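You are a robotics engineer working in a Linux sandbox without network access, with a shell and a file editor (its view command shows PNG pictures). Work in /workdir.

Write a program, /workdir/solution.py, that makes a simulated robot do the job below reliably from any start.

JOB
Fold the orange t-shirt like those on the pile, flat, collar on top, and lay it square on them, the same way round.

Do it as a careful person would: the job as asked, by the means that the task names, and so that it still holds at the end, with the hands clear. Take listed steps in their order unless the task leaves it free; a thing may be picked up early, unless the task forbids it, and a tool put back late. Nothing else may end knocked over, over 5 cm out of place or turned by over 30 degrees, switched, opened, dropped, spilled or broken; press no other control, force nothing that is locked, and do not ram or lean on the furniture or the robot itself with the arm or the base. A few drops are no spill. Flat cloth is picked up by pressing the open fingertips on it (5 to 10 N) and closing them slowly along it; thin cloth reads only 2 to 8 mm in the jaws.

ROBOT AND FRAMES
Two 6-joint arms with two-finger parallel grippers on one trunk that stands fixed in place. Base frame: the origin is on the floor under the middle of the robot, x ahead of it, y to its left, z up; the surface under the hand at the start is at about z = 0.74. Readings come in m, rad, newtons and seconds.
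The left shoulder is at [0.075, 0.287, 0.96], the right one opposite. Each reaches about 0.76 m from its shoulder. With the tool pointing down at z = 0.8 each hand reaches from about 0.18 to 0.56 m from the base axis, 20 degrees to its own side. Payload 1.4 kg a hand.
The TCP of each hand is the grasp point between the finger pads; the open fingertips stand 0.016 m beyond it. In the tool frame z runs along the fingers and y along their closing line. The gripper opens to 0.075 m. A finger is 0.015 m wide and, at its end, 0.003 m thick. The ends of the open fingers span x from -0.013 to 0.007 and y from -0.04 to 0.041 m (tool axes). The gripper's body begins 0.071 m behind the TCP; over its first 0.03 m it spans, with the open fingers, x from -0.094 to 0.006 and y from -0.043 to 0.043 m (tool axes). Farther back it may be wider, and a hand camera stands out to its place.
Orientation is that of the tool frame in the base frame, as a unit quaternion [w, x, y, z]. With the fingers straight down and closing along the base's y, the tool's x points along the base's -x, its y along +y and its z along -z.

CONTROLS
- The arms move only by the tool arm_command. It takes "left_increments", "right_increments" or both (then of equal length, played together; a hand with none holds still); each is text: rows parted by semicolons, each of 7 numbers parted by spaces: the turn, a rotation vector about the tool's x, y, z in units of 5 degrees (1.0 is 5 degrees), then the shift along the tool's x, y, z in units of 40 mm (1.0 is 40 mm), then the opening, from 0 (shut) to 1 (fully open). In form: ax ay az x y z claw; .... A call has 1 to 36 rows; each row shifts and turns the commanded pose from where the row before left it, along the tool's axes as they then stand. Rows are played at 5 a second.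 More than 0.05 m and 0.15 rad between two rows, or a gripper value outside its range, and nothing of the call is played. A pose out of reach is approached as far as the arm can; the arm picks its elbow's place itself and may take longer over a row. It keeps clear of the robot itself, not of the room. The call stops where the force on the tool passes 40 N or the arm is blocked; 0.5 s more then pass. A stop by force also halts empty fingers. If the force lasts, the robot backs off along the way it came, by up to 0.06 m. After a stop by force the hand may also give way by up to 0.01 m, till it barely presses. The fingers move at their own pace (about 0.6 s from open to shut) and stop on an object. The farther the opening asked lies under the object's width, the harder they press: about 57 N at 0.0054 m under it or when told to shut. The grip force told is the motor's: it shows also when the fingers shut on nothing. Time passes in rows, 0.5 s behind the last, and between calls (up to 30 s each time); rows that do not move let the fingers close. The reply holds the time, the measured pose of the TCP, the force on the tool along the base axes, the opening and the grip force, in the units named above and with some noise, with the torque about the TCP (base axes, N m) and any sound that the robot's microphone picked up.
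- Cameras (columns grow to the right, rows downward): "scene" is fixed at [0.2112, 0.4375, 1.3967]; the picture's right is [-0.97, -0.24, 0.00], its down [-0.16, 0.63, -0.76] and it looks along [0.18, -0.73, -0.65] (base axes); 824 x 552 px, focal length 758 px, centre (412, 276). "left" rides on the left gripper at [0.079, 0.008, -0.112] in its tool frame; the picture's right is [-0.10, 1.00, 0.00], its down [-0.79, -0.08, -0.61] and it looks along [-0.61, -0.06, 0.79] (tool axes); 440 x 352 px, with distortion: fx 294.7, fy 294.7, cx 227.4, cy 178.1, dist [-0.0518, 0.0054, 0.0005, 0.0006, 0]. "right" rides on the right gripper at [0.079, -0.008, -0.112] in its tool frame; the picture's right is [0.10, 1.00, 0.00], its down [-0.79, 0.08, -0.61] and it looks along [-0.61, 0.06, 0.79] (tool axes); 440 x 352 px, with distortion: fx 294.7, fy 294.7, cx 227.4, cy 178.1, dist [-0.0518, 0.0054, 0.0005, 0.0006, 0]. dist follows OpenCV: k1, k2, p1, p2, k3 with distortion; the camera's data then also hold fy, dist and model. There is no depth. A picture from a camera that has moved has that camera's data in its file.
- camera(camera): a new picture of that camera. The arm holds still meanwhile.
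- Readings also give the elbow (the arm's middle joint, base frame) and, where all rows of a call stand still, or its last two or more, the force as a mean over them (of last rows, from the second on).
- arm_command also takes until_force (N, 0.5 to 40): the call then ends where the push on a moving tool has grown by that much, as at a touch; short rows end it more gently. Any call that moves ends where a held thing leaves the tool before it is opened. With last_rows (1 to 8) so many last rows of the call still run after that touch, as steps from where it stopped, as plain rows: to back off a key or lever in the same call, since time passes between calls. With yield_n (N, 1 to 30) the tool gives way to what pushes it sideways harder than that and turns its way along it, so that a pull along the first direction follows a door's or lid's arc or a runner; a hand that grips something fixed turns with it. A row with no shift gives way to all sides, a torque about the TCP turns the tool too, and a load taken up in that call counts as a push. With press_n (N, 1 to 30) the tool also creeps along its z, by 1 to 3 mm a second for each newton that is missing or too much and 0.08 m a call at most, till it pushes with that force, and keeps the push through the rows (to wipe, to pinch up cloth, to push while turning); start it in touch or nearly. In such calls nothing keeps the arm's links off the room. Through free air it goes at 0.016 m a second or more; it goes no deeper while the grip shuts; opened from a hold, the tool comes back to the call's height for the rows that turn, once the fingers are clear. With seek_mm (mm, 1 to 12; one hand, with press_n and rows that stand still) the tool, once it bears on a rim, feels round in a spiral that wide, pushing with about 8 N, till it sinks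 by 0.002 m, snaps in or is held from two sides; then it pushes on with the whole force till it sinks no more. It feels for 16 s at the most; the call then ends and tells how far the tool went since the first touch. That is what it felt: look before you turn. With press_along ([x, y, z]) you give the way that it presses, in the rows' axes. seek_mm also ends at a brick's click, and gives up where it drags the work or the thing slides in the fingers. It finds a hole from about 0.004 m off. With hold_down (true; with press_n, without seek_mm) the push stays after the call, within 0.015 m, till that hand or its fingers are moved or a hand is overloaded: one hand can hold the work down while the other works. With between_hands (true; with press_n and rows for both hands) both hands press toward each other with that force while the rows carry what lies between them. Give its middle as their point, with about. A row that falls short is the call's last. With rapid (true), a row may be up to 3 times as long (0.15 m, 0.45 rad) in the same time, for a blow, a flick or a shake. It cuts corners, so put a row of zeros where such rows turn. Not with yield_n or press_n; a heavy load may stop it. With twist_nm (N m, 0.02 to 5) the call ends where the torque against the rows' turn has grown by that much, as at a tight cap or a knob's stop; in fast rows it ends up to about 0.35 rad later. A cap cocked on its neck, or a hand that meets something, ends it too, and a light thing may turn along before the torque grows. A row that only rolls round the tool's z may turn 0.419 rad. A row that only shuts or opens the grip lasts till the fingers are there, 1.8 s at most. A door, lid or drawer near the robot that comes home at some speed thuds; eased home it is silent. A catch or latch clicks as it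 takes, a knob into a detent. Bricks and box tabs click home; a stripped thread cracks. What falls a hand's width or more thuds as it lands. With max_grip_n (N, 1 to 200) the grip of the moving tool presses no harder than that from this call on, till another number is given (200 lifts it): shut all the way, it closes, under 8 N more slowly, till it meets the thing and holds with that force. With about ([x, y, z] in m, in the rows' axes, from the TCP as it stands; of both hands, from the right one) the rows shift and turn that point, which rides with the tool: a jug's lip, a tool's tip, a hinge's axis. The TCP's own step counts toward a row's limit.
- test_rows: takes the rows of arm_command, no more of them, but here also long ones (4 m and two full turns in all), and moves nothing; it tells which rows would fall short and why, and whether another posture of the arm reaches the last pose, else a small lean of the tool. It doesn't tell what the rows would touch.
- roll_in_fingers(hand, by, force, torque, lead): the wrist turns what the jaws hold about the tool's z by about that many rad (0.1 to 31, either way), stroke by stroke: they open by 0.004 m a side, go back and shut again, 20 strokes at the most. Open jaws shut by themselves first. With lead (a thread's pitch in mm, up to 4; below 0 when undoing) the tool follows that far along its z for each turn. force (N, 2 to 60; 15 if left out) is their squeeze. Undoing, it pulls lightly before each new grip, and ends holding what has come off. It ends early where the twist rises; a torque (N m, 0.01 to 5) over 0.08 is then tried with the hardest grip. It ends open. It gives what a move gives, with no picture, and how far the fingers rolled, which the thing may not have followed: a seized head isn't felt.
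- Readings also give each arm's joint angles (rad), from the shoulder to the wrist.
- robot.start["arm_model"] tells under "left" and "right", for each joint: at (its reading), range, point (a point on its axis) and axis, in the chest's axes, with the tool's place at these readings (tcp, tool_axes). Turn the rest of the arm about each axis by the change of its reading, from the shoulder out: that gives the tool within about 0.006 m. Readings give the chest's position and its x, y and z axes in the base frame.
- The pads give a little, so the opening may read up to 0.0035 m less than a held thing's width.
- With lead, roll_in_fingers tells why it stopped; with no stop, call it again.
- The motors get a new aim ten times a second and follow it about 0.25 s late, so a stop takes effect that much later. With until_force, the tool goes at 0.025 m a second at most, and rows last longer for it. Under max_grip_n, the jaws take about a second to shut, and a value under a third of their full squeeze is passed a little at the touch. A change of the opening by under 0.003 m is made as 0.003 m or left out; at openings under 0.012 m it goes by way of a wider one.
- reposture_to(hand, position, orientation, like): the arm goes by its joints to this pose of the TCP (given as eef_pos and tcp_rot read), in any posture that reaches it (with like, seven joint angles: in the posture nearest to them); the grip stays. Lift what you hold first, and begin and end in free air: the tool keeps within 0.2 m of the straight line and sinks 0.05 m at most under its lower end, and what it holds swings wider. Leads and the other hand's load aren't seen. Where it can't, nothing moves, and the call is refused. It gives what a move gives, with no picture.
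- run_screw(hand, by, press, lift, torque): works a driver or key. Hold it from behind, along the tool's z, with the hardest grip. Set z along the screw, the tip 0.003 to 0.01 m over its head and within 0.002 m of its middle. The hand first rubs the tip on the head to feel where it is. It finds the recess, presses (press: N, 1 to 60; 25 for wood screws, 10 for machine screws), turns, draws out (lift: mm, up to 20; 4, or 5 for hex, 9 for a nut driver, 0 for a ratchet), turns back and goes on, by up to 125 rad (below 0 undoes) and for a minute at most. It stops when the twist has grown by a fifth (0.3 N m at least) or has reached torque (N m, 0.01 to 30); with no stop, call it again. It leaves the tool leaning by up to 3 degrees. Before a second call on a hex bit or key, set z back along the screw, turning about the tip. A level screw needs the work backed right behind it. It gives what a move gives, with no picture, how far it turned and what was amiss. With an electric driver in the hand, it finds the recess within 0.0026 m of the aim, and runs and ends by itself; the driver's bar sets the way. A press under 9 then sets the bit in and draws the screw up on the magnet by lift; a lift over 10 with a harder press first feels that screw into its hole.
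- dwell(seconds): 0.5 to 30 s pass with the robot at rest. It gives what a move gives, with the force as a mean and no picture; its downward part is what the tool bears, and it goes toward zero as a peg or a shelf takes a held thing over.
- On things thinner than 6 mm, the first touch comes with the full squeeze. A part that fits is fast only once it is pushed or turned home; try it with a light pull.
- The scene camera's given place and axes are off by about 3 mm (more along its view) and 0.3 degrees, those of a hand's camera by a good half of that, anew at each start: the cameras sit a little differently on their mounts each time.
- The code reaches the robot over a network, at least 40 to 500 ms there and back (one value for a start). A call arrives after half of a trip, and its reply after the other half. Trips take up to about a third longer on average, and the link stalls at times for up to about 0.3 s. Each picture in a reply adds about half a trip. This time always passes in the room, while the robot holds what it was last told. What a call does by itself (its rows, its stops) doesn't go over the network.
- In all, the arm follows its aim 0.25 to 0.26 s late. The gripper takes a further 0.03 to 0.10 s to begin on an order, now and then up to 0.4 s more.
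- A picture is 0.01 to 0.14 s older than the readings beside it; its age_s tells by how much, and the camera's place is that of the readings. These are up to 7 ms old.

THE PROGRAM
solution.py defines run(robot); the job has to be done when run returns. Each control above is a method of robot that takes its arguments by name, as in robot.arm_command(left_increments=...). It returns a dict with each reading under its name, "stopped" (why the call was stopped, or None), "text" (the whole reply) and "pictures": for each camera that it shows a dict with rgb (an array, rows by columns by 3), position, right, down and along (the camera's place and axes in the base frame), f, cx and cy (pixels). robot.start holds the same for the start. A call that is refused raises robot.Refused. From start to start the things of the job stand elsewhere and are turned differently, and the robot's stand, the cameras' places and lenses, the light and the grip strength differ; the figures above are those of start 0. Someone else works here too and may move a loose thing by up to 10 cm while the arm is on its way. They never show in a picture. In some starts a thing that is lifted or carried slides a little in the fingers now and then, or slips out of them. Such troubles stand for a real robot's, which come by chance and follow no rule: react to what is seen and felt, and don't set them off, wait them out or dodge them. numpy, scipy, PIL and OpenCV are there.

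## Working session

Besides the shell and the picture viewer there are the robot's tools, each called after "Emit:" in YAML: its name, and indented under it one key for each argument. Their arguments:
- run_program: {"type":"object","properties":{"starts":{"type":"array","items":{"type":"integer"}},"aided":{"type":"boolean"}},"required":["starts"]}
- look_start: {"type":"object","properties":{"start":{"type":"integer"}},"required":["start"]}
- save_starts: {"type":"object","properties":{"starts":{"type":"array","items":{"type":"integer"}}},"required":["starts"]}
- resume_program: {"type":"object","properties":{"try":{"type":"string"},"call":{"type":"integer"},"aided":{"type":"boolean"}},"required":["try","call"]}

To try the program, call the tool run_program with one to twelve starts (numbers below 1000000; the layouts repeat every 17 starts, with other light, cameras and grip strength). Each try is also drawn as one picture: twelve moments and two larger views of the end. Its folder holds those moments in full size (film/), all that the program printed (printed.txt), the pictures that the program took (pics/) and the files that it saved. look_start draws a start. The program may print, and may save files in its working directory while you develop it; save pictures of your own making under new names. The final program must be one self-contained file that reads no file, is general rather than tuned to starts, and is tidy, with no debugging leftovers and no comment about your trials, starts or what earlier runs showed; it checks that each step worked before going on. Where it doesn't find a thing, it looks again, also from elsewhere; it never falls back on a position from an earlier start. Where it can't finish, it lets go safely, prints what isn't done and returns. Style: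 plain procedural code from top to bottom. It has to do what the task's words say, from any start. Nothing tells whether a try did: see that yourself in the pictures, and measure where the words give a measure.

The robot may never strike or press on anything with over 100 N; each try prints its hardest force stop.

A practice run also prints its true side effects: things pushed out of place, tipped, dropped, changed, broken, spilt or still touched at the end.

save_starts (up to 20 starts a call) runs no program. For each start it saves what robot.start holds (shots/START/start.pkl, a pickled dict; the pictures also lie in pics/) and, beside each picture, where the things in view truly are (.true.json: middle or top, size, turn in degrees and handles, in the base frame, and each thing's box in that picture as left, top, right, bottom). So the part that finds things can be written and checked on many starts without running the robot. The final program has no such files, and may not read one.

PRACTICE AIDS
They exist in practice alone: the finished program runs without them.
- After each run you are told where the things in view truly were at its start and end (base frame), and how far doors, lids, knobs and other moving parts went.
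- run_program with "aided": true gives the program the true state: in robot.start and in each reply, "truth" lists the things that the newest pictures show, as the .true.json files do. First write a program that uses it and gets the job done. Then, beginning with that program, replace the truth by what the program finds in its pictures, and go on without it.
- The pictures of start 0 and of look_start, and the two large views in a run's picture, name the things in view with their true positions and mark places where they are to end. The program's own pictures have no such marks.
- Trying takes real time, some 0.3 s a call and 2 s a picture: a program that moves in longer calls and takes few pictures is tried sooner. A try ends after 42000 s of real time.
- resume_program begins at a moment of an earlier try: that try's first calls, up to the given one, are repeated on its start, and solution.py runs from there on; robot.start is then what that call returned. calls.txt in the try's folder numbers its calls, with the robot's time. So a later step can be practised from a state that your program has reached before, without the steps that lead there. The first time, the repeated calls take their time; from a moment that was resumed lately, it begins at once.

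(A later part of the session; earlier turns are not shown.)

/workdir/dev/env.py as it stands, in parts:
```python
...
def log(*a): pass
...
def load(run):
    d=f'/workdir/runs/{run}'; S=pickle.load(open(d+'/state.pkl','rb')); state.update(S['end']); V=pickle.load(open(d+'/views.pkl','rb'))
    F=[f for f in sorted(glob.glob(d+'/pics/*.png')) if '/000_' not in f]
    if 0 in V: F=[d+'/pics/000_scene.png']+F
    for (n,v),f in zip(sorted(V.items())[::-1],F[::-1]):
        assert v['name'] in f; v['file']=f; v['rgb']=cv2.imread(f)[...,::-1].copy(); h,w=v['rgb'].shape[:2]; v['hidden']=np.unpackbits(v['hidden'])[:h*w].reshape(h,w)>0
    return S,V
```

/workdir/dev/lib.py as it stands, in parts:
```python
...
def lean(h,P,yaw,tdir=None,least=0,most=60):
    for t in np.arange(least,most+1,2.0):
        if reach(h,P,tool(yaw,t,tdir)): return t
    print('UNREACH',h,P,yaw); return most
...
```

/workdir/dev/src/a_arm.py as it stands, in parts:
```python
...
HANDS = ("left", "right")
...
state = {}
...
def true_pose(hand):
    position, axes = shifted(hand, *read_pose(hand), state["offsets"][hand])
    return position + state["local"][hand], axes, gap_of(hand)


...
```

```bash
cd /workdir/dev; diff old/src_031/d_job.py src/d_job.py; for f in a_arm b_see c_cloth dbg; do diff old/src_031/$f.py src/$f.py; done; cat src/dbg.py src/x18.py src/x17.py; cat fake.py; cat env.py ov.py; ls /workdir/runs | tail -30
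```

```text
167,168c167,171
< def slide(way, surface):
<     """Press the left hand's open fingertips on cloth, and lead them through (x, y, turn in rad) points."""
---
> def slide(way, surface, lengthwise):
>     """Press the left hand's open fingertips on the shirt, and lead them through (x, y, turn in rad) points.
> 
>     As far as the wrist allows, the fingertips stand side by side across the shirt, clear of its collar.
>     """
170,172c173,175
<     swings = np.radians([bearing(point[:2] - shoulder("left")[:2]) for point in way])
<     rolls = way[:, 2] - swings
<     yaws = np.degrees(way[:, 2] - (rolls.max() + rolls.min()) / 2)
---
>     rolls = way[:, 2] - np.radians([bearing(point[:2] - shoulder("left")[:2]) for point in way])
>     easiest, slack = -(rolls.max() + rolls.min()) / 2, max(0.0, 1.7 - np.ptp(rolls) / 2)
>     yaws = np.degrees(way[:, 2] + easiest + np.clip(wrapped(2 * (lengthwise - easiest)) / 2, -slack, slack))
191c194
<     slide([np.r_[start + share * shift, 0] for share in (0, 0.5, 1)], TABLE - 0.002)
---
>     slide([np.r_[start + share * shift, 0] for share in (0, 0.5, 1)], TABLE - 0.002, frame[2])
204c207
<     slide(way, TABLE)
---
>     slide(way, TABLE, frame[2])
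208,211c211,219
<     """Pinch the middle of the edge that faces the pile, lift it and draw the shirt up on to the pile."""
<     frame, yaw = shirt["frame"], np.degrees(pile["frame"][2])
<     spot = placed([-0.005, shirt["outline"][1, 1] - 0.042], frame)
<     grasp = plan_pinches({"left": (spot, np.degrees(frame[2]) - 90)}, 0.07)["left"]
---
>     """Pinch the middle of the fold, lift it over the pile's side and draw the shirt up on to the pile.
> 
>     The fold is the only edge that is stiff enough to stay clear of the pile.
>     """
>     frame = shirt["frame"]
>     spot = placed([shirt["outline"][0, 0] + 0.045, 0], frame)
>     grasp = plan_pinches({"left": (spot, np.degrees(frame[2]))}, 0.07)["left"]
>     far = np.linalg.norm(pile["frame"][:2] - spot)
>     onward = (pile["frame"][:2] - spot) / far
213,214c221,222
<     def goal(across, height, gap=0.0):
<         return np.r_[placed([-0.005, across], pile["frame"]), PILE_TOP + height], tool(yaw), gap
---
>     def goal(along, height, gap=0.0):
>         return np.r_[pile["frame"][:2] + along * onward, TABLE + height], tool(bearing(onward) - 90), gap
217c225
<     move({"left": hover(grasp, 0.05)})
---
>     move({"left": hover(grasp, 0.055)})
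219,220c227,229
<     way = [(-0.19, 0.004), (-0.165, 0.029), (-0.135, 0.044), (-0.1, 0.049), (-0.06, 0.059), (-0.02, 0.069), (0.06, 0.074)]
<     move({"left": [pinch_pose(grasp, TABLE + 0.015, 0.0)] + plan({"left": [goal(*point) for point in way]})["left"]}, 0.03)
---
>     way = [(0.003 - far, 0.04), (0.015 - far, 0.075), (0.045 - far, 0.105), (-0.05, 0.115), (0.05, 0.115)]
>     move({"left": [pinch_pose(grasp, TABLE + 0.015, 0.0)]})  #D
>     for point in way: move(plan({"left": [goal(*point)]}), 0.03); show()  #D
222,224c231,232
<     show()  #D
<     move(plan({"left": [goal(0.076, 0.049), goal(0.088, 0.019), goal(0.088, 0.019)]}), 0.03)
<     move(plan({"left": [goal(0.109, height, 0.045) for height in (0.019, 0.024, 0.05, 0.1)]}), 0.03)
---
>     move(plan({"left": [goal(0.075, 0.09), goal(0.09, 0.06), goal(0.09, 0.06)]}), 0.03)
>     move(plan({"left": [goal(0.111, height, 0.045) for height in (0.06, 0.065, 0.09, 0.14)]}), 0.03)
228,229c236,237
<     """Slide the shirt on the pile."""
<     shift = goal[:2] - frame[:2]
---
>     """Slide and turn the shirt on the pile."""
>     shift, angle = goal[:2] - frame[:2], wrapped(goal[2] - frame[2])
231,232c239,241
<     slide([np.r_[frame[:2] + share * shift, share * 1.2 * wrapped(goal[2] - frame[2])] for share in (0, 0.33, 0.67, 1)],
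<           PILE_TOP + 0.003)
---
>     angle = 1.03 * angle + np.clip(0.2 * angle, -0.05, 0.05)
>     slide([np.r_[frame[:2] + share * shift, share * angle] for share in np.linspace(0, 1, max(4, int(abs(angle) / 0.14) + 2))],
>           PILE_TOP + 0.003, frame[2])
271,275c280,282
< def beside(pile, table_edge):
<     """The frame next to the pile from which the shirt is drawn on to it."""
<     frame = np.r_[placed([0, -0.255], pile["frame"]), pile["frame"][2:]]
<     overhang = table_edge - placed(pile["outline"], frame)[:, 0].min()
<     return frame + [max(0.0, overhang - 0.03), 0, 0, 0]
---
> def beside(pile):
>     """The frame next to the pile, the fold toward it, from which the shirt is drawn on to it."""
>     return np.array([pile["frame"][0], placed(pile["outline"], pile["frame"])[:, 1].min() - 0.195, -np.pi / 2, 1])
278c285
< def lay_on_pile(shirt, pile, table_edge):
---
> def lay_on_pile(shirt, pile):
282c289
<         goal = pile["frame"] if shirt["on pile"] else beside(pile, table_edge)
---
>         goal = pile["frame"] if shirt["on pile"] else beside(pile)
290c297
<         elif (off > [0.02, 0.022, 6]).any():
---
>         elif (off > [0.03, 0.035, 10]).any():
306d312
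<     table_edge = placed(SHIRT[[0, -1]], shirt["frame"])[:, 0].min() - 0.035
310,311c316,317
<     state.update(pile=pile, half_width=half_width, table_edge=table_edge)  #D
<     lay_on_pile(fold(shirt, half_width), pile, table_edge)
---
>     state.update(pile=pile, half_width=half_width)  #D
>     lay_on_pile(fold(shirt, half_width), pile)


import time, pickle, copy, base64
np.set_printoptions(precision=3, suppress=True, linewidth=170)
LOG=[]; SNAP={}; T0=time.time(); TXT=[]; TRUTH={}
def log(*a): TXT.append(' '.join(str(k) for k in a))
def note(*a):
    log('##',*a)
    if a[0] in ('EXC','!!','off'): print(f"[{state['robot'].n}]",*a)
def snap(): return copy.deepcopy({k:v for k,v in state.items() if k not in('robot','reply')})
class Spy:
    def __init__(s,robot,n=0): s.r=robot; s.start=robot.start; s.Refused=robot.Refused; s.n=n
    def __getattr__(s,name):
        def call(**k):
            import sys
            SNAP[s.n]=(SNAP.get(s.n,(snap(),))[0],snap())
            r=getattr(s.r,name)(**k); s.n+=1; SNAP[s.n]=(snap(),None)
            f=sys._getframe(1); tags=[]
            while f and len(tags)<4 and f.f_code.co_name!='run': tags.append(f.f_code.co_name); f=f.f_back
            tag='<'.join(t for t in tags if t not in ('move','take_view','job'))
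            LOG.append((s.n,tag,{k:v for k,v in r.items() if k!='pictures'},state['command'].copy())); TRUTH.update({t['name']:t for t in r.get('truth',[])})
            if name=='arm_command':
                for h in HANDS:
                    if h+'_increments' in k:
                        c=state['command'][h]; p=np.array(r[h+'_eef_pos']); w,x,y,z=r[h+'_tcp_rot']; R=Rotation.from_quat([x,y,z,w]).as_matrix()
                        log(f"[{s.n}] {tag} t={r['t']:.1f} w={time.time()-T0:.0f} n={k[h+'_increments'].count(';')+1} {h[0]} tip={tip_of((p,R,r[h+'_finger_gap'])).round(3)} err={((p-c[0])*1000).round()} F={np.round(r[h+'_ft_force'])} gap={r[h+'_finger_gap']} gf={r[h+'_finger_force']:.0f}")
                extra=[l for l in r['text'].split('\n') if not l.startswith(('left_','right_','chest','t:','left j','right j','stops so far'))]
                if extra: note('!!',extra)
            else: log(f"[{s.n}] {tag} {name} {k} w={time.time()-T0:.0f}")
            return r
        return call
VIEWS={}
_make_view=make_view
def make_view(name,picture):
    v=_make_view(name,picture); VIEWS[state['robot'].n]=v; return v
def dump():
    pickle.dump(LOG,open('log.pkl','wb')); SNAP['end']=snap(); pickle.dump(SNAP,open('state.pkl','wb')); open('log.txt','w').write('\n'.join(TXT)+'\n')
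    pickle.dump({n:{k:x for k,x in v.items() if k!='rgb'}|{'hidden':np.packbits(v['hidden'])} for n,v in VIEWS.items()},open('views.pkl','wb'))
RESUME=None
def run(robot):
    spy=Spy(robot,RESUME[0] if RESUME else 0)
    if RESUME:
        begin(spy); state.update(pickle.loads(base64.b64decode(RESUME[1])))
    else: begin(spy)
    try: job()
    except Exception as e:
        import traceback; note('EXC',repr(e),[f'{f.name}:{f.lineno}' for f in traceback.extract_tb(e.__traceback__)[1:]])
        if type(robot).__name__=='Fake': raise
    finally: dump()
def show(cam='scene'):
    take_view(cam); log('    ',[(k['name'][7:11],k['centre'],k['yaw']+90,k['tilt']) for k in TRUTH.values() if 'yaw' in k], [(k['corners'],k['top_z']) for k in TRUTH.values() if 'corners' in k])
def inspect(frame,hand='left',z=0.79,dirs=(0,60,120,180,270)):
    mount = orthonormal(np.array([[-0.1 * SIDE[hand], 1, 0], [-0.79, -0.08 * SIDE[hand], -0.61],[-0.61, -0.06 * SIDE[hand], 0.79]]).T)
    for d in dirs:
        dd,el,r,roll=(a.ravel() for a in np.meshgrid(np.radians(d+np.degrees(frame[2])+np.arange(-30,31,10)),np.radians(np.arange(15,56,5)),[0.24,0.28,0.32],np.radians(np.arange(0,360,15))))
        off=np.c_[np.cos(dd)*np.cos(el),np.sin(dd)*np.cos(el),np.sin(el)]; cam=np.r_[frame[:2],z]+r[:,None]*off; along=-off
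        down=unit(-UP+along*along[:,2:]); down=down*np.cos(roll)[:,None]+np.cross(along,down)*np.sin(roll)[:,None]
        axes=np.stack([np.cross(down,along),down,along],-1)@mount.T; places=cam-axes@np.array([0.079,0.008*SIDE[hand],-0.112])
        f,b=strains(hand,places,axes,OPEN); ang=joints(hand,places,axes)[0]
        good=(f<-0.004).all(1)&(np.abs(ang[:,3:])<[1.42,1.4,1.93]).all(1)&(places[:,0]>0.2)&((b[0][...,2]-b[1]).min(1)>0.84)&((b[0][...,1]+b[1]).max(1)<max(0.62,frame[1]+0.2))
        if not good.any(): log('no inspect',d); continue
        k=np.where(good,-el-0.5*np.abs(wrapped(dd-np.radians(d)-frame[2]))-0.1*np.abs(wrapped(roll)),-99).argmax()
        p,R,g=aim_of(hand)
        travel({hand:(np.r_[frame[:2]-[0.05,0],1.0],tool(0,20),OPEN)}); travel({hand:(places[k],axes[k],OPEN)}); take_view(hand)
def job():
    pile=state['pile']; P=pile['frame']; yaw=np.degrees(P[2]); a=aim_of('left'); w=0.062; H=0.125; T=8
    def goal(a,h,f=0.0): return np.r_[placed([-0.015,a],P),TABLE+h],tool(yaw,T*f),0.0
    way=[(-0.2,0.045,0.4),(-0.2,0.08,0.8),(-0.175,H,1),(-0.14,H,1),(-0.05,H,1),(0.0,H,1),(0.04,H,0.7),(w+0.008,0.09,0.3),(w+0.018,0.06,0),(w+0.018,0.06,0)]
    path=[(a[0]+0.024*UP,a[1],0.0)] + plan({"left": [goal(*point) for point in way]})["left"]
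    move({'left':path[:5]},0.025); show()
    for k in range(5,8): move({'left':path[k:k+1]},0.005); show()
    move({'left':path[8:]},0.008); show()
    tip,axes,_=goal(w+0.018,0.06)
    move(plan({"left": [(tip+0.021*heading(yaw+90)+h*UP,axes,0.045) for h in (0,0.005,0.03,0.08)]}), 0.03)
    s=see_folded(pile['seen at'],pile['frame'][2],pile); note('off',offset_from(s['frame'],pile['frame']),s['outline'][2]*2); show()
    inspect(pile['frame'],dirs=(60,))
def job():
    pile=state['pile']; frame=state['shirt']['frame']; spot = placed([state['shirt']["outline"][0, 0] + 0.045, 0], frame)
    far = np.linalg.norm(pile["frame"][:2] - spot); onward = (pile["frame"][:2] - spot) / far
    def goal(along, height, gap=0.0):
        return np.r_[pile["frame"][:2] + along * onward, TABLE + height], tool(bearing(onward) - 90), gap
    a=aim_of('left')
    way = [(0.003 - far, 0.04), (0.015 - far, 0.075), (0.045 - far, 0.105), (-0.05, 0.115), (0.05, 0.115),(0.075, 0.09),(0.09, 0.06),(0.09, 0.06)]
    move({'left':[(a[0]+0.02*UP,a[1],0.0)]+plan({'left':[goal(*p) for p in way]})['left']},0.03)
    move(plan({"left": [goal(0.111, height, 0.045) for height in (0.06, 0.065, 0.09, 0.14)]}), 0.03); show()
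    for k in range(2):
        slide([np.r_[pile['frame'][:2], share*np.radians(43)] for share in np.linspace(0,1,7)], PILE_TOP-0.011, np.radians(-91+43*k)); show()
        look_at('left',pile['seen at'])
    s=see_folded(pile['seen at'],pile['frame'][2],pile); note('off',offset_from(s['frame'],pile['frame']),s['outline'][2]*2); show()
# dry run: a stand-in robot that follows commands exactly and draws ideal results, to catch crashes, bad rows and collisions
import sys,os,pickle,numpy as np,cv2
from scipy.spatial.transform import Rotation as Rot
sys.path.insert(0,'/workdir/dev'); from vis0 import truths,project,frame
def RR(q): return Rot.from_quat([*q[1:],q[0]]).as_matrix()
PILES={0:(.383,.349,-5),1:(.422,.395,-4),2:(.388,.411,29),3:(.501,.345,-6),4:(.45,.527,3),5:(.362,.375,0),6:(.526,.375,-25),7:(.435,.427,1),8:(.303,.45,14),9:(.503,.432,22),10:(.535,.381,-18),11:(.399,.404,21),12:(.442,.472,-1),13:(.427,.36,-27),14:(.461,.351,-9),15:(.515,.451,18),16:(.356,.334,-8)}
class Fake:
    Refused=RuntimeError; fake=1
    def __init__(s,i,G):
        s.G=G; s.start=pickle.load(open(f'/workdir/shots/{i}/start.pkl','rb')); s.T=truths(i); s.c={}; s.start['truth']=[]; s.r=dict(s.start); s.r['text']='t: 0'; s.r['pictures']={}
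        o,u,v=frame(s.T['orange t-shirt']); s.frame=np.r_[o[:2],np.arctan2(u[1],u[0]),1]; s.form='flat'; s.z=0; p=PILES[i]; s.pile=np.array([p[0],p[1],np.radians(p[2]),1]); s.worst={}
        s.pose={h:(np.array(s.r[h+'_eef_pos']),RR(s.r[h+'_tcp_rot']),0.075) for h in ('left','right')}
    def arm_command(s,**k):
        r=dict(s.r); r['stopped']=None; G=s.G
        rows={h:k[h+'_increments'].split(';') for h in ('left','right') if h+'_increments' in k}; n=len(next(iter(rows.values()))); assert n<=36 and all(len(v)==n for v in rows.values())
        for j in range(n):
            for h in rows:
                a=np.array(rows[h][j].split(),float); assert np.linalg.norm(a[:3])*np.radians(5)<0.1501 and np.linalg.norm(a[3:6])*0.04<0.0501 and 0<=a[6]<=1,(h,a)
                p,R,_=s.pose[h]; s.pose[h]=(p+R@a[3:6]*0.04,R@Rot.from_rotvec(np.radians(a[:3]*5)).as_matrix(),a[6]*0.075)
            keep=G['state']['local'],G['state']['offsets']; G['state']['local']={h:np.zeros(3) for h in s.pose}; G['state']['offsets']={h:np.zeros(6) for h in s.pose}
            F={h:G['strains'](h,*s.pose[h]) for h in s.pose}; G['state']['local'],G['state']['offsets']=keep
            for key,val in (('arms',G['overlaps'](F['left'][1],F['right'][1]).max()),*[(f'r{q}',max(F[h][0][q] for h in F)) for q in range(6)],('stand',max(F[h][0][6:28].max() for h in F)),('wall',(F['left'][1][0][:,1]+F['left'][1][1]).max()-0.68)):
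                if val>s.worst.get(key,(-9,))[0]: s.worst[key]=(round(float(val),3),G['state']['robot'].n+1 if hasattr(G['state']['robot'],'n') else 0)
        for h in rows:
            p,R,g=s.pose[h]; low=G['tip_of']((p,R,g))[2]; p=p+[0,0,max(0,0.743-low)]; q=Rot.from_matrix(R).as_quat(); r[h+'_eef_pos']=list(p); r[h+'_tcp_rot']=[q[3],*q[:3]]; r[h+'_finger_gap']=max(0.004,g)
        r['t']+=0.2*n+0.7; s.r=r; return r
    def camera(s,camera):
        p=dict(s.start['pictures'][camera]); G=s.G
        if camera!='scene':
            P0,R0,P1,R1=np.array(s.start[camera+'_eef_pos']),RR(s.start[camera+'_tcp_rot']),np.array(s.r[camera+'_eef_pos']),RR(s.r[camera+'_tcp_rot']); Q=R1@R0.T
            p['position']=P1+Q@(p['position']-P0)
            for k in ('right','down','along'): p[k]=Q@p[k]
        im=np.full(p['rgb'].shape,140,'u1'); f,sp,z=G['FORMS'][s.form]; a=np.linspace(0,6.28,12)
        for O,fr,z,c in ((G['folded_outline'](np.array([-.008,-.003,.015])),s.pile,0.773,(70,100,150)),(np.c_[np.cos(a),np.sin(a)]*.028-[.052,0],s.pile,0.78,(60,60,60)),(f(np.zeros(len(sp))),s.frame,z+s.z,(220,120,60))):
            O=np.vstack([np.linspace(a,b,20) for a,b in zip(O,np.roll(O,-1,0))]); W=np.c_[G['placed'](O,fr),np.full(len(O),z)]
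            ok=(W-p['position'])@p['along']>0.45*np.linalg.norm(W-p['position'],axis=1)
            if ok.sum()>2: cv2.fillPoly(im,[np.clip(project(p,W[ok]),-5000,5000).astype('i4')],c)
        p['rgb']=im; return {'pictures':{camera:p}}
def dry(i,quiet):
    G={'__name__':'sol'}
    if quiet: G['print']=lambda *a: (print(*a) if 'EXC' in str(a) or 'ot done' in str(a) or 'rying' in str(a) else None)
    exec(compile(open('/workdir/solution.py').read(),'solution.py','exec'),G); f=Fake(i,G); G['SAG'][:]=0
    def hook(name,after):
        if name not in G: return
        g=G[name]
        def w(*a): r=g(*a); after(*a); return r
        G[name]=w
    def side(shirt,side,*a): f.form='half' if side>0 else 'strip'; f.frame=np.r_[f.frame[:3],1]-[0.008,0,0,0]
    def half(shirt): f.form='folded'; f.frame=np.r_[G['placed']([0.12,0],f.frame),f.frame[2]+np.pi,1]
    def slid(a,b,*c): f.frame=b+(b-a)*[0,0,0,0]+([0.02,0,0.1,0] if abs(G['wrapped'](b[2]-a[2]))>1 else 0)
    def on(*a): f.frame=f.pile+[0,-0.02,0,0]; f.z=0.041
    hook('slide_strip',lambda fr:setattr(f,'frame',np.r_[np.clip(f.frame[0],0.18,0.214),f.frame[1:]])); hook('fold_side',side); hook('fold_in_half',half); hook('slide_folded',slid); hook('draw_on_pile',on); hook('nudge',lambda *a:setattr(f,'frame',f.pile.copy()))
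    g=G['work_frame']
    fs=G['fold_side']
    def fs2(shirt,side,goal,*a): fs(shirt,side,goal,*a); f.frame=np.r_[goal[:3],1]-[0.008,0,0,0]
    G['fold_side']=fs2
    os.chdir('/tmp')
    try: G['run'](f)
    except Exception:
        if not quiet: raise
    print(i,f.form,f"t={f.r['t']:.0f}",{k:v for k,v in f.worst.items() if v[0]>0.003})
if __name__=='__main__':
    L=[int(a) for a in sys.argv[1:]] or range(17)
    for i in L: dry(i,len(L)>1)
import sys,pickle,numpy as np
def note(*a): print(*a)
def log(*a): pass
def show(*a): pass
for f in ('a_arm','b_see','c_cloth','d_job'): exec(open(f'/workdir/dev/src/{f}.py').read())
np.set_printoptions(precision=3,suppress=True,linewidth=170)
state.update(offsets={h:SAG.copy() for h in HANDS},local={h:np.zeros(3) for h in HANDS},push={h:np.zeros(3) for h in HANDS})
import glob
def load(run):
    d=f'/workdir/runs/{run}'; S=pickle.load(open(d+'/state.pkl','rb')); state.update(S['end']); V=pickle.load(open(d+'/views.pkl','rb'))
    F=[f for f in sorted(glob.glob(d+'/pics/*.png')) if '/000_' not in f]
    if 0 in V: F=[d+'/pics/000_scene.png']+F
    for (n,v),f in zip(sorted(V.items())[::-1],F[::-1]):
        assert v['name'] in f; v['file']=f; v['rgb']=cv2.imread(f)[...,::-1].copy(); h,w=v['rgb'].shape[:2]; v['hidden']=np.unpackbits(v['hidden'])[:h*w].reshape(h,w)>0
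    return S,V
# ov.py out cols size run:call[:z] ... : rectified top views round the orange
from env import *
out,cols,S=sys.argv[1],int(sys.argv[2]),int(sys.argv[3]); ims=[]; cache={}
for a in sys.argv[4:]:
    run,n,*r=a.split(':'); 
    if run not in cache: cache[run]=load(run)
    St,V=cache[run]; state.update(St['end']); keys=[k for k in sorted(V) if V[k]['name']!='scene']; n=int(n); n=keys[n] if n<0 else n; v=V[n]
    z=float(r[0]) if r else 0.748
    vt=votes_for([v],orange,z)>0; nn,l,st,_=cv2.connectedComponentsWithStats(vt.astype('u1')); P=GRID[l==1+st[1:,4].argmax()]; c=(P.min(0)+P.max(0))/2; h=max(np.ptp(P,axis=0).max()/2+0.035,0.17)
    G=c+np.stack(np.meshgrid(np.linspace(h,-h,S),np.linspace(h,-h,S),indexing='ij'),-1)
    pix=project(v,np.concatenate([G,np.full((S,S,1),z)],-1),camera_pose(v)).astype('f4'); im=cv2.remap(v['rgb'],pix[...,0],pix[...,1],cv2.INTER_CUBIC)
    g=np.percentile(im,98); im=np.clip(im*(235.0/g),0,255).astype('u1')
    cv2.putText(im,f"{run[4:]} {n} {v['name']}",(4,14),0,0.5,(255,255,0),1,cv2.LINE_AA); cv2.line(im,(5,S-6),(5+round(S*0.05/2/h),S-6),(255,255,0),2); ims.append(im[...,::-1])
rows=[np.hstack(ims[i:i+cols]) for i in range(0,len(ims),cols)]; W=max(r.shape[1] for r in rows)
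cv2.imwrite(out,np.vstack([np.pad(r,((0,0),(0,W-r.shape[1]),(0,0))) for r in rows]))
028_start4
028_start5
028_start6
028_start8
029_start10
029_start13
029_start14
029_start2
029_start4
029_start8
030_start10
030_start13
030_start14
030_start2
030_start4
030_start8
031_start13
031_start14
031_start2
031_start4
031_start6
031_start9
032_start14
033_start14
034_start14
035_start14
036_start14
037_start14
038_start14
039_start14
```

```bash
cd /workdir/runs; for r in 031_start2 031_start9 031_start6; do echo == $r; grep -n "pinch\|touch\|settle\|!!\|EXC" $r/log.txt | cut -c1-190 | head -42; done
```

```text
== 031_start2
23:   pinch right [0.189 0.117] change 0 lean -0.0 tilt 11.0
24:   pinch left [0.55  0.211] change 0 lean -0.0 tilt -3.0
28:[19] settle<fold_side<attempt camera {'camera': 'right'} w=34
29:## settle right [-7. -2.] 0.98 113
31:[21] pinch<fold_side<attempt t=37.4 w=51 n=3 r tip=[0.195 0.136 0.743] err=[-1. -1.  4.] F=[-1. -0.  2.] gap=0.042 gf=0
32:   touch right 2.3 0.004
33:[22] pinch<fold_side<attempt t=39.8 w=123 n=9 r tip=[0.193 0.121 0.741] err=[-3.  5.  4.] F=[2. 4. 4.] gap=0.0 gf=1
50:   pinch right [0.181 0.124] change 2 lean -0.0 tilt 15.0
51:   pinch left [0.542 0.216] change 0 lean -0.0 tilt -2.0
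55:[37] settle<fold_side<attempt camera {'camera': 'right'} w=268
56:## settle right [-15.   2.] 0.99 110
58:[39] pinch<fold_side<attempt t=67.7 w=277 n=3 r tip=[0.196 0.141 0.741] err=[-2.  1.  5.] F=[-1. -2.  3.] gap=0.0419 gf=0
59:   touch right 0.6 0.004
60:[40] pinch<fold_side<attempt t=70.1 w=306 n=9 r tip=[0.193 0.126 0.741] err=[-5.  7.  6.] F=[1. 6. 6.] gap=0.0 gf=1
77:   pinch right [0.18  0.128] change 2 lean -0.0 tilt 25.0
78:   pinch left [0.541 0.218] change 0 lean -0.0 tilt -2.0
82:[55] settle<fold_side<attempt camera {'camera': 'right'} w=376
83:## settle right [-14.   3.] 0.64 170
85:[57] pinch<fold_side<attempt t=98.2 w=393 n=3 r tip=[0.19  0.139 0.74 ] err=[-3. -0.  7.] F=[1. 2. 5.] gap=0.042 gf=0
86:   touch right -0.5 0.004
87:[58] pinch<fold_side<attempt t=98.9 w=416 n=1 r tip=[0.189 0.14  0.739] err=[-4.  1. 11.] F=[-2. -4.  7.] gap=0.042 gf=0
88:   touch right -1.3 0.009
89:[59] pinch<fold_side<attempt t=101.4 w=483 n=9 r tip=[0.186 0.125 0.74 ] err=[-7.  6.  9.] F=[2. 5. 7.] gap=0.0027 gf=13
92:[61] settle<fold_side<attempt camera {'camera': 'left'} w=554
93:## settle left [ 7. -5.] 0.98 56
94:[62] pinch<fold_side<attempt t=105.9 w=591 n=3 l tip=[0.537 0.242 0.74 ] err=[-5. -2.  7.] F=[-5.  2.  5.] gap=0.042 gf=0
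95:   touch left -1.7 0.004
96:[63] pinch<fold_side<attempt t=106.7 w=614 n=1 l tip=[0.537 0.242 0.739] err=[-5. -2. 10.] F=[-2. -1. 11.] gap=0.042 gf=0
97:   touch left -3.1 0.009
98:[64] pinch<fold_side<attempt t=109.0 w=649 n=9 l tip=[0.536 0.226 0.739] err=[-5.  2. 10.] F=[ 3.  2. 14.] gap=0.0027 gf=13
128:   pinch left [ 0.179 -0.168] change 4 lean -1.0 tilt 14.0
129:   pinch right [ 0.539 -0.264] change 0 lean 0.0 tilt -0.0
133:[86] settle<fold_side<attempt camera {'camera': 'left'} w=941
134:## settle left [5. 6.] 0.65 196
136:[88] pinch<fold_side<attempt t=153.3 w=953 n=3 l tip=[ 0.173 -0.194  0.744] err=[-6.  4. 13.] F=[-1.  5.  9.] gap=0.0421 gf=0
137:   touch left 2.8 0.004
138:[89] pinch<fold_side<attempt t=155.7 w=1022 n=9 l tip=[ 0.17  -0.18   0.745] err=[-7. -4. 11.] F=[ 2. -4.  9.] gap=0.0036 gf=10
141:[91] settle<fold_side<attempt camera {'camera': 'right'} w=1137
142:## settle right [-2.  3.] 0.98 61
143:[92] pinch<fold_side<attempt t=160.5 w=1179 n=3 r tip=[ 0.535 -0.287  0.741] err=[-3.  2.  3.] F=[-4. -2.  3.] gap=0.042 gf=0
144:   touch right -0.8 0.004
145:[93] pinch<fold_side<attempt t=161.3 w=1207 n=1 r tip=[ 0.535 -0.287  0.74 ] err=[-3.  2.  7.] F=[ 0. -1. 10.] gap=0.042 gf=0
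== 031_start9
23:   pinch right [0.213 0.155] change 0 lean -0.0 tilt 2.0
24:   pinch left [0.579 0.227] change 0 lean -0.0 tilt -10.0
28:[19] settle<fold_side<attempt camera {'camera': 'right'} w=35
29:## settle right [-8. -3.] 0.99 95
31:[21] pinch<fold_side<attempt t=40.6 w=59 n=3 r tip=[0.212 0.177 0.745] err=[-3. -3.  8.] F=[-1.  0.  7.] gap=0.0422 gf=0
32:   touch right 2.4 0.004
33:[22] pinch<fold_side<attempt t=43.5 w=153 n=9 r tip=[0.21  0.164 0.745] err=[-3.  5.  8.] F=[ 2.  3. 11.] gap=0.0 gf=2
50:   pinch right [0.216 0.167] change -3 lean 0.0 tilt 1.0
51:   pinch left [0.583 0.232] change 0 lean 0.0 tilt -10.0
55:[37] settle<fold_side<attempt camera {'camera': 'right'} w=301
56:## settle right [-6.  3.] 0.98 90
58:[39] pinch<fold_side<attempt t=75.4 w=308 n=3 r tip=[0.214 0.182 0.745] err=[-2. -2.  7.] F=[-0. -0.  6.] gap=0.0415 gf=0
59:   touch right 3.3 0.004
60:[40] pinch<fold_side<attempt t=77.8 w=339 n=9 r tip=[0.211 0.17  0.745] err=[-1.  6.  6.] F=[2. 4. 9.] gap=0.0014 gf=51
63:## !! ['stopped in row 7 (right hand): the held thing left the tool; the commanded pose is now the measured one']
80:   pinch right [0.216 0.172] change -6 lean 0.0 tilt 1.0
81:   pinch left [0.584 0.234] change 0 lean 0.0 tilt -11.0
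85:[56] settle<fold_side<attempt camera {'camera': 'right'} w=463
86:## settle right [-6. 10.] 0.99 79
88:[58] pinch<fold_side<attempt t=111.9 w=472 n=3 r tip=[0.216 0.182 0.745] err=[-2. -1.  7.] F=[-3. -6.  6.] gap=0.0422 gf=0
89:   touch right 3.3 0.004
90:[59] pinch<fold_side<attempt t=114.4 w=494 n=9 r tip=[0.212 0.17  0.745] err=[-1.  7.  6.] F=[1. 4. 8.] gap=0.0 gf=40
107:   pinch right [0.216 0.173] change -6 lean 1.0 tilt 1.0
108:   pinch left [0.584 0.234] change 0 lean 0.0 tilt -11.0
112:[74] settle<fold_side<attempt camera {'camera': 'right'} w=600
113:## settle right [-5.  4.] 0.99 90
115:[76] pinch<fold_side<attempt t=145.7 w=614 n=3 r tip=[0.214 0.185 0.745] err=[-2. -1.  7.] F=[1. 2. 8.] gap=0.0418 gf=0
116:   touch right 3.4 0.004
117:[77] pinch<fold_side<attempt t=148.1 w=644 n=9 r tip=[0.212 0.174 0.745] err=[-0.  9.  6.] F=[1. 4. 8.] gap=0.002 gf=51
120:[79] settle<fold_side<attempt camera {'camera': 'left'} w=736
121:## settle left [13.  1.] 0.98 55
122:[80] pinch<fold_side<attempt t=152.7 w=782 n=3 l tip=[0.585 0.255 0.744] err=[-3. -2.  3.] F=[-0.  0.  3.] gap=0.0422 gf=0
123:   touch left -3.7 0.004
124:[81] pinch<fold_side<attempt t=153.6 w=816 n=1 l tip=[0.585 0.255 0.742] err=[-3. -2.  7.] F=[-5.  1.  9.] gap=0.0422 gf=0
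125:   touch left -5.2 0.009
126:[82] pinch<fold_side<attempt t=154.4 w=847 n=1 l tip=[0.585 0.255 0.741] err=[-4. -2. 10.] F=[-2. -0. 14.] gap=0.0422 gf=0
127:   touch left -6.5 0.014
128:[83] pinch<fold_side<attempt t=156.9 w=930 n=9 l tip=[0.584 0.237 0.742] err=[-2.  2. 10.] F=[ 2.  2. 18.] gap=0.0024 gf=51
144:   pinch left [ 0.19  -0.144] change 0 lean -0.0 tilt 9.0
145:   pinch right [ 0.542 -0.266] change 0 lean 0.0 tilt -1.0
149:[96] settle<fold_side<attempt camera {'camera': 'left'} w=1099
150:## settle left [19.  9.] 0.99 134
== 031_start6
23:   pinch right [0.251 0.057] change 0 lean -0.0 tilt 6.0
24:   pinch left [0.61  0.153] change 0 lean -0.0 tilt -19.0
28:[19] settle<fold_side<attempt camera {'camera': 'right'} w=40
29:## settle right [ 6. -4.] 0.99 105
31:[21] pinch<fold_side<attempt t=47.1 w=61 n=3 r tip=[0.25  0.087 0.743] err=[-3.  0.  5.] F=[-0. -1.  6.] gap=0.042 gf=0
32:   touch right 2.0 0.004
33:[22] pinch<fold_side<attempt t=49.9 w=145 n=9 r tip=[0.249 0.073 0.742] err=[-4.  8.  6.] F=[1. 5. 8.] gap=0.0015 gf=1
36:[24] settle<fold_side<attempt camera {'camera': 'left'} w=191
37:## settle left [ 2. -6.] 0.98 59
38:[25] pinch<fold_side<attempt t=55.8 w=215 n=3 l tip=[0.611 0.176 0.741] err=[-2. -1.  7.] F=[-6.  1.  7.] gap=0.042 gf=0
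39:   touch left -1.3 0.004
40:[26] pinch<fold_side<attempt t=57.0 w=266 n=1 l tip=[0.612 0.176 0.74 ] err=[-1. -2. 11.] F=[-7.  1. 12.] gap=0.042 gf=0
41:   touch left -2.4 0.009
42:[27] pinch<fold_side<attempt t=59.7 w=319 n=9 l tip=[0.62  0.157 0.741] err=[ 6.  1. 11.] F=[-6.  3. 11.] gap=0.0015 gf=59
61:   pinch right [0.257 0.115] change 0 lean 0.0 tilt 5.0
62:   pinch left [0.605 0.246] change 0 lean -0.0 tilt -14.0
66:[43] settle<fold_side<attempt camera {'camera': 'right'} w=435
67:## settle right [ 5. -6.] 0.99 110
69:[45] pinch<fold_side<attempt t=99.7 w=451 n=3 r tip=[0.253 0.147 0.745] err=[-4.  0.  5.] F=[-1. -2.  3.] gap=0.0418 gf=0
70:   touch right 3.3 0.004
71:[46] pinch<fold_side<attempt t=102.5 w=509 n=9 r tip=[0.254 0.133 0.744] err=[-5.  8.  6.] F=[2. 4. 8.] gap=0.0008 gf=1
74:[48] settle<fold_side<attempt camera {'camera': 'left'} w=568
75:## settle left [11. -4.] 0.55 64
76:[49] pinch<fold_side<attempt t=108.0 w=578 n=3 l tip=[0.604 0.265 0.76 ] err=[ 9. -4. 30.] F=[-2. -4. 39.] gap=0.0418 gf=0
77:   touch left 18.0 0.004
78:[50] pinch<fold_side<attempt t=110.8 w=616 n=9 l tip=[0.601 0.25  0.752] err=[3. 2. 2.] F=[-5.  2.  0.] gap=0.0 gf=46
95:   pinch right [0.254 0.122] change 0 lean 0.0 tilt 6.0
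96:   pinch left [0.603 0.25 ] change 0 lean -0.0 tilt -14.0
100:[65] settle<fold_side<attempt camera {'camera': 'right'} w=672
101:## settle right [ 5. -6.] 0.99 109
103:[67] pinch<fold_side<attempt t=147.0 w=686 n=3 r tip=[0.251 0.153 0.744] err=[-2. -0.  4.] F=[-1. -1.  4.] gap=0.042 gf=0
104:   touch right 3.0 0.004
105:[68] pinch<fold_side<attempt t=149.8 w=760 n=9 r tip=[0.25  0.141 0.744] err=[-5.  8.  6.] F=[3. 5. 8.] gap=0.0 gf=45
122:   pinch right [0.25  0.127] change 0 lean 0.0 tilt 6.0
123:   pinch left [0.602 0.25 ] change 0 lean -0.0 tilt -14.0
127:[83] settle<fold_side<attempt camera {'camera': 'right'} w=935
128:## settle right [ 4. -4.] 0.99 100
130:[85] pinch<fold_side<attempt t=185.8 w=940 n=3 r tip=[0.249 0.157 0.744] err=[-3. -0.  6.] F=[2. 1. 4.] gap=0.0418 gf=0
131:   touch right 2.9 0.004
132:[86] pinch<fold_side<attempt t=188.6 w=991 n=9 r tip=[0.248 0.145 0.744] err=[-5.  8.  6.] F=[1. 5. 8.] gap=0.0 gf=2
149:   pinch right [0.251 0.131] change -2 lean 0.0 tilt 6.0
150:   pinch left [0.603 0.251] change 0 lean -0.0 tilt -14.0
```

```bash
cd /workdir/dev; cat > t18.py <<'E'
from env import *
import re,glob,sys
for d in sorted(glob.glob('/workdir/runs/0[23]*')):
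    if int(d.split('/')[-1][:3])<26: continue
    try: L=pickle.load(open(d+'/log.pkl','rb')); S=pickle.load(open(d+'/state.pkl','rb'))
    except Exception as e: continue
    for i,(n,tag,r,cmd) in enumerate(L):
        if tag.startswith('pinch<fold_side') and not (i+1<len(L) and L[i+1][1].startswith('pinch<')):
            for h in HANDS:
                if cmd[h][2]<0.001 and L[i-1][3][h][2]>0.01:
                    st=S[n][0]; state.update(st); state['reply']=r
                    p,R,g=true_pose(h); e=(np.array(r[h+'_eef_pos'])-cmd[h][0])*1000
                    near=p[0]<0.4; s=np.sign(p[1]) ; r0=L[i-1][2]
                    nxt=[x[2][h+'_finger_gap'] for x in L[i+1:i+9] if h+'_finger_gap' in x[2] and x[3][h][2]<0.001][:5]
                    ax=R[:,1]*np.sign(R[1,1])*s
                    print(d[14:],n,h[0],'near' if near else 'far ',p[:2].round(2),'outlag %4.1f'%(e[1]*s),'z %4.1f'%e[2],'Fz %4.1f'%r[h+'_ft_force'][2],'lean(outer up) %4.1f'%np.degrees(ax[2]),'tilt %3.0f'%np.degrees(R[2,0]),'gap %.4f'%g,'gf %2.0f'%r[h+'_finger_force'],np.array(nxt)*1000)
E
python3 t18.py | sort -k4,4 -k3,3 -s | cut -c1-170
```

```text
Traceback (most recent call last):
  File "/workdir/dev/t18.py", line 7, in <module>
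    for i,(n,tag,r,cmd) in enumerate(L):
          ^^^^^^^^^^^^^
ValueError: not enough values to unpack (expected 4, got 3)
```

```bash
cd /workdir/dev; sed -i 's/    for i,(n,tag,r,cmd) in enumerate(L):/    if len(L[0])<4: continue\n    for i,(n,tag,r,cmd) in enumerate(L):/' t18.py; python3 t18.py | sort -k4,4 -k3,3 -s | cut -c1-170
```

```text
029_start10 26 l far  [0.66 0.14] outlag -0.6 z  8.7 Fz  3.9 lean(outer up)  0.3 tilt -32 gap 0.0016 gf 53 [1.6 1.6]
029_start13 25 l far  [0.7 0.1] outlag -1.5 z  6.5 Fz  4.9 lean(outer up)  0.0 tilt -40 gap 0.0015 gf 50 [1.5 1.5]
030_start10 27 l far  [0.66 0.14] outlag -0.2 z  8.9 Fz  3.8 lean(outer up)  0.1 tilt -32 gap 0.0013 gf 52 [1.3 1.3]
030_start13 27 l far  [0.7 0.1] outlag -0.9 z  8.3 Fz  2.8 lean(outer up) -0.1 tilt -40 gap 0.0015 gf 50 [1.5 1.5]
030_start14 27 l far  [0.54 0.14] outlag  2.8 z  8.4 Fz  8.0 lean(outer up)  0.5 tilt  -5 gap 0.0018 gf 59 [1.8 1.8]
030_start2 27 l far  [0.55 0.21] outlag  4.6 z  7.7 Fz  9.4 lean(outer up)  0.3 tilt  -3 gap 0.0022 gf 50 [2.2 2.2]
030_start4 27 l far  [0.61 0.27] outlag  3.3 z  8.7 Fz 11.6 lean(outer up)  0.6 tilt -16 gap 0.0018 gf 50 [1.8]
030_start8 27 l far  [0.58 0.23] outlag  4.1 z  9.0 Fz 12.4 lean(outer up)  0.5 tilt -12 gap 0.0019 gf 52 [1.9 1.9]
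031_start13 27 l far  [0.7 0.1] outlag -1.0 z  7.5 Fz  2.5 lean(outer up)  0.0 tilt -40 gap 0.0015 gf 50 [1.5 1.5]
031_start14 28 l far  [0.54 0.14] outlag  4.1 z  7.5 Fz 10.0 lean(outer up)  0.7 tilt  -5 gap 0.0014 gf 59 [1.4 1.4]
031_start2 64 l far  [0.54 0.22] outlag  2.5 z 10.2 Fz 14.2 lean(outer up)  0.4 tilt  -0 gap 0.0027 gf 13 [2.6 2.6]
031_start4 27 l far  [0.61 0.27] outlag  2.9 z  9.1 Fz 11.3 lean(outer up)  0.7 tilt -17 gap 0.0018 gf 50 [1.8]
031_start6 27 l far  [0.61 0.16] outlag  1.1 z 10.9 Fz 11.2 lean(outer up)  0.1 tilt -20 gap 0.0015 gf 59 [1.5]
031_start6 50 l far  [0.6  0.25] outlag  1.9 z  1.9 Fz  0.3 lean(outer up)  0.2 tilt -15 gap 0.0000 gf 46 []
031_start6 109 l far  [0.59 0.25] outlag -2.0 z 11.6 Fz 16.8 lean(outer up) -0.5 tilt -13 gap 0.0027 gf 23 [2.5]
031_start9 83 l far  [0.58 0.24] outlag  2.1 z  9.6 Fz 17.5 lean(outer up)  0.1 tilt -10 gap 0.0024 gf 51 [2.]
030_start10 49 r far  [ 0.62 -0.25] outlag  2.2 z  9.7 Fz 14.2 lean(outer up)  0.3 tilt -20 gap 0.0016 gf 48 [1.6]
030_start13 49 r far  [ 0.62 -0.25] outlag  1.8 z  8.6 Fz 11.6 lean(outer up)  0.1 tilt -19 gap 0.0015 gf 50 [1.5]
030_start14 48 r far  [ 0.56 -0.26] outlag  3.8 z  7.0 Fz 11.7 lean(outer up)  1.0 tilt  -6 gap 0.0016 gf 59 [1.4]
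030_start2 49 r far  [ 0.54 -0.26] outlag  2.5 z  7.6 Fz  8.8 lean(outer up)  0.6 tilt  -2 gap 0.0027 gf 13 [2.6]
030_start4 47 r far  [ 0.61 -0.24] outlag  4.0 z 10.1 Fz 14.8 lean(outer up)  0.9 tilt -19 gap 0.0015 gf 50 [1.5]
030_start8 48 r far  [ 0.54 -0.26] outlag  4.9 z  9.2 Fz  9.8 lean(outer up)  0.8 tilt  -1 gap 0.0023 gf 52 [1.9]
031_start13 49 r far  [ 0.62 -0.25] outlag  1.3 z  3.0 Fz  5.1 lean(outer up)  0.4 tilt -19 gap 0.0018 gf 50 [1.5]
031_start14 51 r far  [ 0.55 -0.27] outlag  4.5 z  9.4 Fz 11.3 lean(outer up)  0.5 tilt  -4 gap 0.0018 gf 60 [1.6]
031_start2 94 r far  [ 0.54 -0.27] outlag  2.5 z  6.5 Fz  5.8 lean(outer up)  0.4 tilt   0 gap 0.0023 gf 50 [2.2 2.2]
031_start4 48 r far  [ 0.62 -0.24] outlag  3.1 z 10.1 Fz 14.5 lean(outer up)  0.5 tilt -19 gap 0.0018 gf 50 [1.8]
031_start6 130 r far  [ 0.63 -0.25] outlag -0.2 z  6.8 Fz 12.4 lean(outer up)  0.1 tilt -23 gap 0.0013 gf 59 [1.]
030_start10 44 l near [ 0.26 -0.17] outlag  6.8 z  9.1 Fz 10.3 lean(outer up)  2.5 tilt   2 gap 0.0026 gf 53 [2.6 2.6 2.6 2.6 2.6]
030_start13 44 l near [ 0.26 -0.17] outlag  4.8 z  6.8 Fz  8.1 lean(outer up)  2.1 tilt   1 gap 0.0027 gf 50 [2.5 2.5 2.5 2.5 2.5]
030_start14 44 l near [ 0.21 -0.17] outlag  7.7 z  8.4 Fz  9.4 lean(outer up)  2.0 tilt   7 gap 0.0023 gf 59 [2.3 2.3 2.3 2.3]
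030_start2 44 l near [ 0.19 -0.17] outlag  5.0 z  6.3 Fz  5.7 lean(outer up)  1.2 tilt  12 gap 0.0023 gf 16 [2.2 2.2 2.2 2.2 2.2]
030_start4 42 l near [ 0.26 -0.15] outlag  5.7 z  9.4 Fz 11.1 lean(outer up)  1.6 tilt   4 gap 0.0027 gf 50 [2.5 2.5 2.5 2.5 2.5]
030_start8 44 l near [ 0.19 -0.15] outlag  5.2 z  6.1 Fz  9.1 lean(outer up)  1.5 tilt  10 gap 0.0019 gf 52 [1.9 1.9 1.9 1.9]
031_start13 45 l near [ 0.26 -0.17] outlag  3.9 z  8.9 Fz 13.6 lean(outer up)  2.0 tilt   2 gap 0.0027 gf 50 [2.5 2.5 2.5 2.5]
031_start14 46 l near [ 0.2  -0.16] outlag  7.3 z  8.3 Fz 10.2 lean(outer up)  2.1 tilt   7 gap 0.0023 gf 59 [2.1 2.1 2.1 2.1 2.1]
031_start2 89 l near [ 0.18 -0.17] outlag  3.7 z 11.0 Fz  9.3 lean(outer up)  2.1 tilt  16 gap 0.0036 gf 10 [3.4 3.4 3.4 3.4 3.4]
031_start4 43 l near [ 0.26 -0.16] outlag  6.9 z 10.0 Fz  7.8 lean(outer up)  2.4 tilt   4 gap 0.0020 gf 50 [2. 2. 2. 2. 2.]
031_start6 125 l near [ 0.27 -0.19] outlag  8.5 z 11.7 Fz  9.9 lean(outer up)  1.8 tilt  19 gap 0.0037 gf 10 [3.5 3.5 3.5 3.5 3.5]
031_start9 99 l near [ 0.19 -0.15] outlag  0.8 z  4.1 Fz  3.3 lean(outer up)  1.0 tilt  12 gap 0.0000 gf 39 []
031_start9 117 l near [ 0.18 -0.15] outlag  3.2 z  5.8 Fz  6.0 lean(outer up)  1.7 tilt  13 gap 0.0000 gf 39 []
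031_start9 135 l near [ 0.18 -0.15] outlag  3.1 z  6.0 Fz  6.1 lean(outer up)  1.4 tilt  13 gap 0.0000 gf 40 []
029_start10 21 r near [0.3  0.07] outlag  5.9 z  8.9 Fz 13.4 lean(outer up)  1.4 tilt   1 gap 0.0022 gf 52 [2.2 2.2 2.2 2.2 1.9]
029_start13 21 r near [0.33 0.08] outlag  6.3 z  8.9 Fz 13.3 lean(outer up)  1.5 tilt   1 gap 0.0020 gf 50 [2. 2. 2. 2. 2.]
030_start10 22 r near [0.3  0.08] outlag  7.7 z  5.5 Fz  7.2 lean(outer up)  1.6 tilt   1 gap 0.0026 gf 53 [2.2 2.2 2.2 2.2 2.2]
030_start13 22 r near [0.33 0.08] outlag  9.2 z  5.5 Fz  7.2 lean(outer up)  1.9 tilt   1 gap 0.0015 gf 50 [1.5 1.5 1.5 1.5 1.5]
030_start14 22 r near [0.19 0.03] outlag  6.6 z  5.6 Fz  8.7 lean(outer up)  1.4 tilt  13 gap 0.0023 gf 59 [2.3 2.3 2.3 2.3 2.3]
030_start2 22 r near [0.19 0.13] outlag  4.8 z  3.7 Fz  5.0 lean(outer up)  1.4 tilt  11 gap 0.0034 gf 16 [3.2 3.2 3.2 3.2 3.2]
030_start4 22 r near [0.25 0.16] outlag  4.4 z  8.0 Fz 10.3 lean(outer up)  1.7 tilt   2 gap 0.0020 gf 50 [2. 2. 2. 2. 2.]
030_start8 22 r near [0.22 0.16] outlag  1.5 z  8.8 Fz 10.5 lean(outer up)  0.6 tilt   7 gap 0.0030 gf 52 [3. 3. 3. 3. 3.]
031_start13 22 r near [0.33 0.08] outlag  9.0 z  5.5 Fz  8.1 lean(outer up)  1.9 tilt   1 gap 0.0015 gf 50 [1.5 1.5 1.5 1.5 1.5]
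031_start14 23 r near [0.19 0.03] outlag  6.2 z  6.6 Fz  9.4 lean(outer up)  1.4 tilt  13 gap 0.0023 gf 59 [2.3 2.3 2.3 2.3 2.3]
031_start2 22 r near [0.19 0.12] outlag  5.1 z  4.3 Fz  4.4 lean(outer up)  1.1 tilt  12 gap 0.0000 gf  1 [0. 0.]
031_start2 40 r near [0.18 0.13] outlag  6.9 z  5.8 Fz  5.9 lean(outer up)  1.3 tilt  17 gap 0.0000 gf  1 [0. 0.]
031_start2 59 r near [0.18 0.13] outlag  6.2 z  9.3 Fz  6.6 lean(outer up)  0.8 tilt  26 gap 0.0027 gf 13 [2.3 2.3 2.3 2.3 2.3]
031_start4 22 r near [0.25 0.16] outlag  4.5 z  8.8 Fz 10.3 lean(outer up)  1.8 tilt   2 gap 0.0022 gf 47 [2. 2. 2. 2. 2.]
031_start6 22 r near [0.25 0.07] outlag  7.6 z  5.7 Fz  7.5 lean(outer up)  1.7 tilt   8 gap 0.0015 gf  1 [0. 0. 0. 0. 0.]
031_start6 46 r near [0.25 0.12] outlag  7.6 z  5.5 Fz  8.3 lean(outer up)  1.9 tilt   6 gap 0.0008 gf  1 [0.8 0.8 0.8 0.8 0.8]
031_start6 68 r near [0.25 0.13] outlag  7.7 z  6.0 Fz  8.5 lean(outer up)  1.6 tilt   7 gap 0.0000 gf 45 [0. 0.]
031_start6 86 r near [0.25 0.14] outlag  8.5 z  6.1 Fz  7.8 lean(outer up)  1.8 tilt   8 gap 0.0000 gf  2 [0. 0.]
031_start6 104 r near [0.25 0.14] outlag  9.7 z  8.8 Fz 12.4 lean(outer up)  2.3 tilt   8 gap 0.0030 gf  8 [2.7 2.7 2.7 2.7 2.7]
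031_start9 22 r near [0.21 0.16] outlag  4.9 z  7.8 Fz 10.6 lean(outer up)  0.8 tilt   3 gap 0.0000 gf  2 [0. 0.]
031_start9 40 r near [0.21 0.17] outlag  5.9 z  5.9 Fz  9.0 lean(outer up)  1.4 tilt   2 gap 0.0014 gf 51 [0. 0. 0.]
031_start9 59 r near [0.21 0.18] outlag  6.6 z  5.8 Fz  8.3 lean(outer up)  2.1 tilt   2 gap 0.0000 gf 40 [0. 0.]
031_start9 77 r near [0.21 0.18] outlag  8.6 z  6.1 Fz  7.5 lean(outer up)  2.3 tilt   2 gap 0.0020 gf 51 [2. 2. 2. 2. 2.]
```

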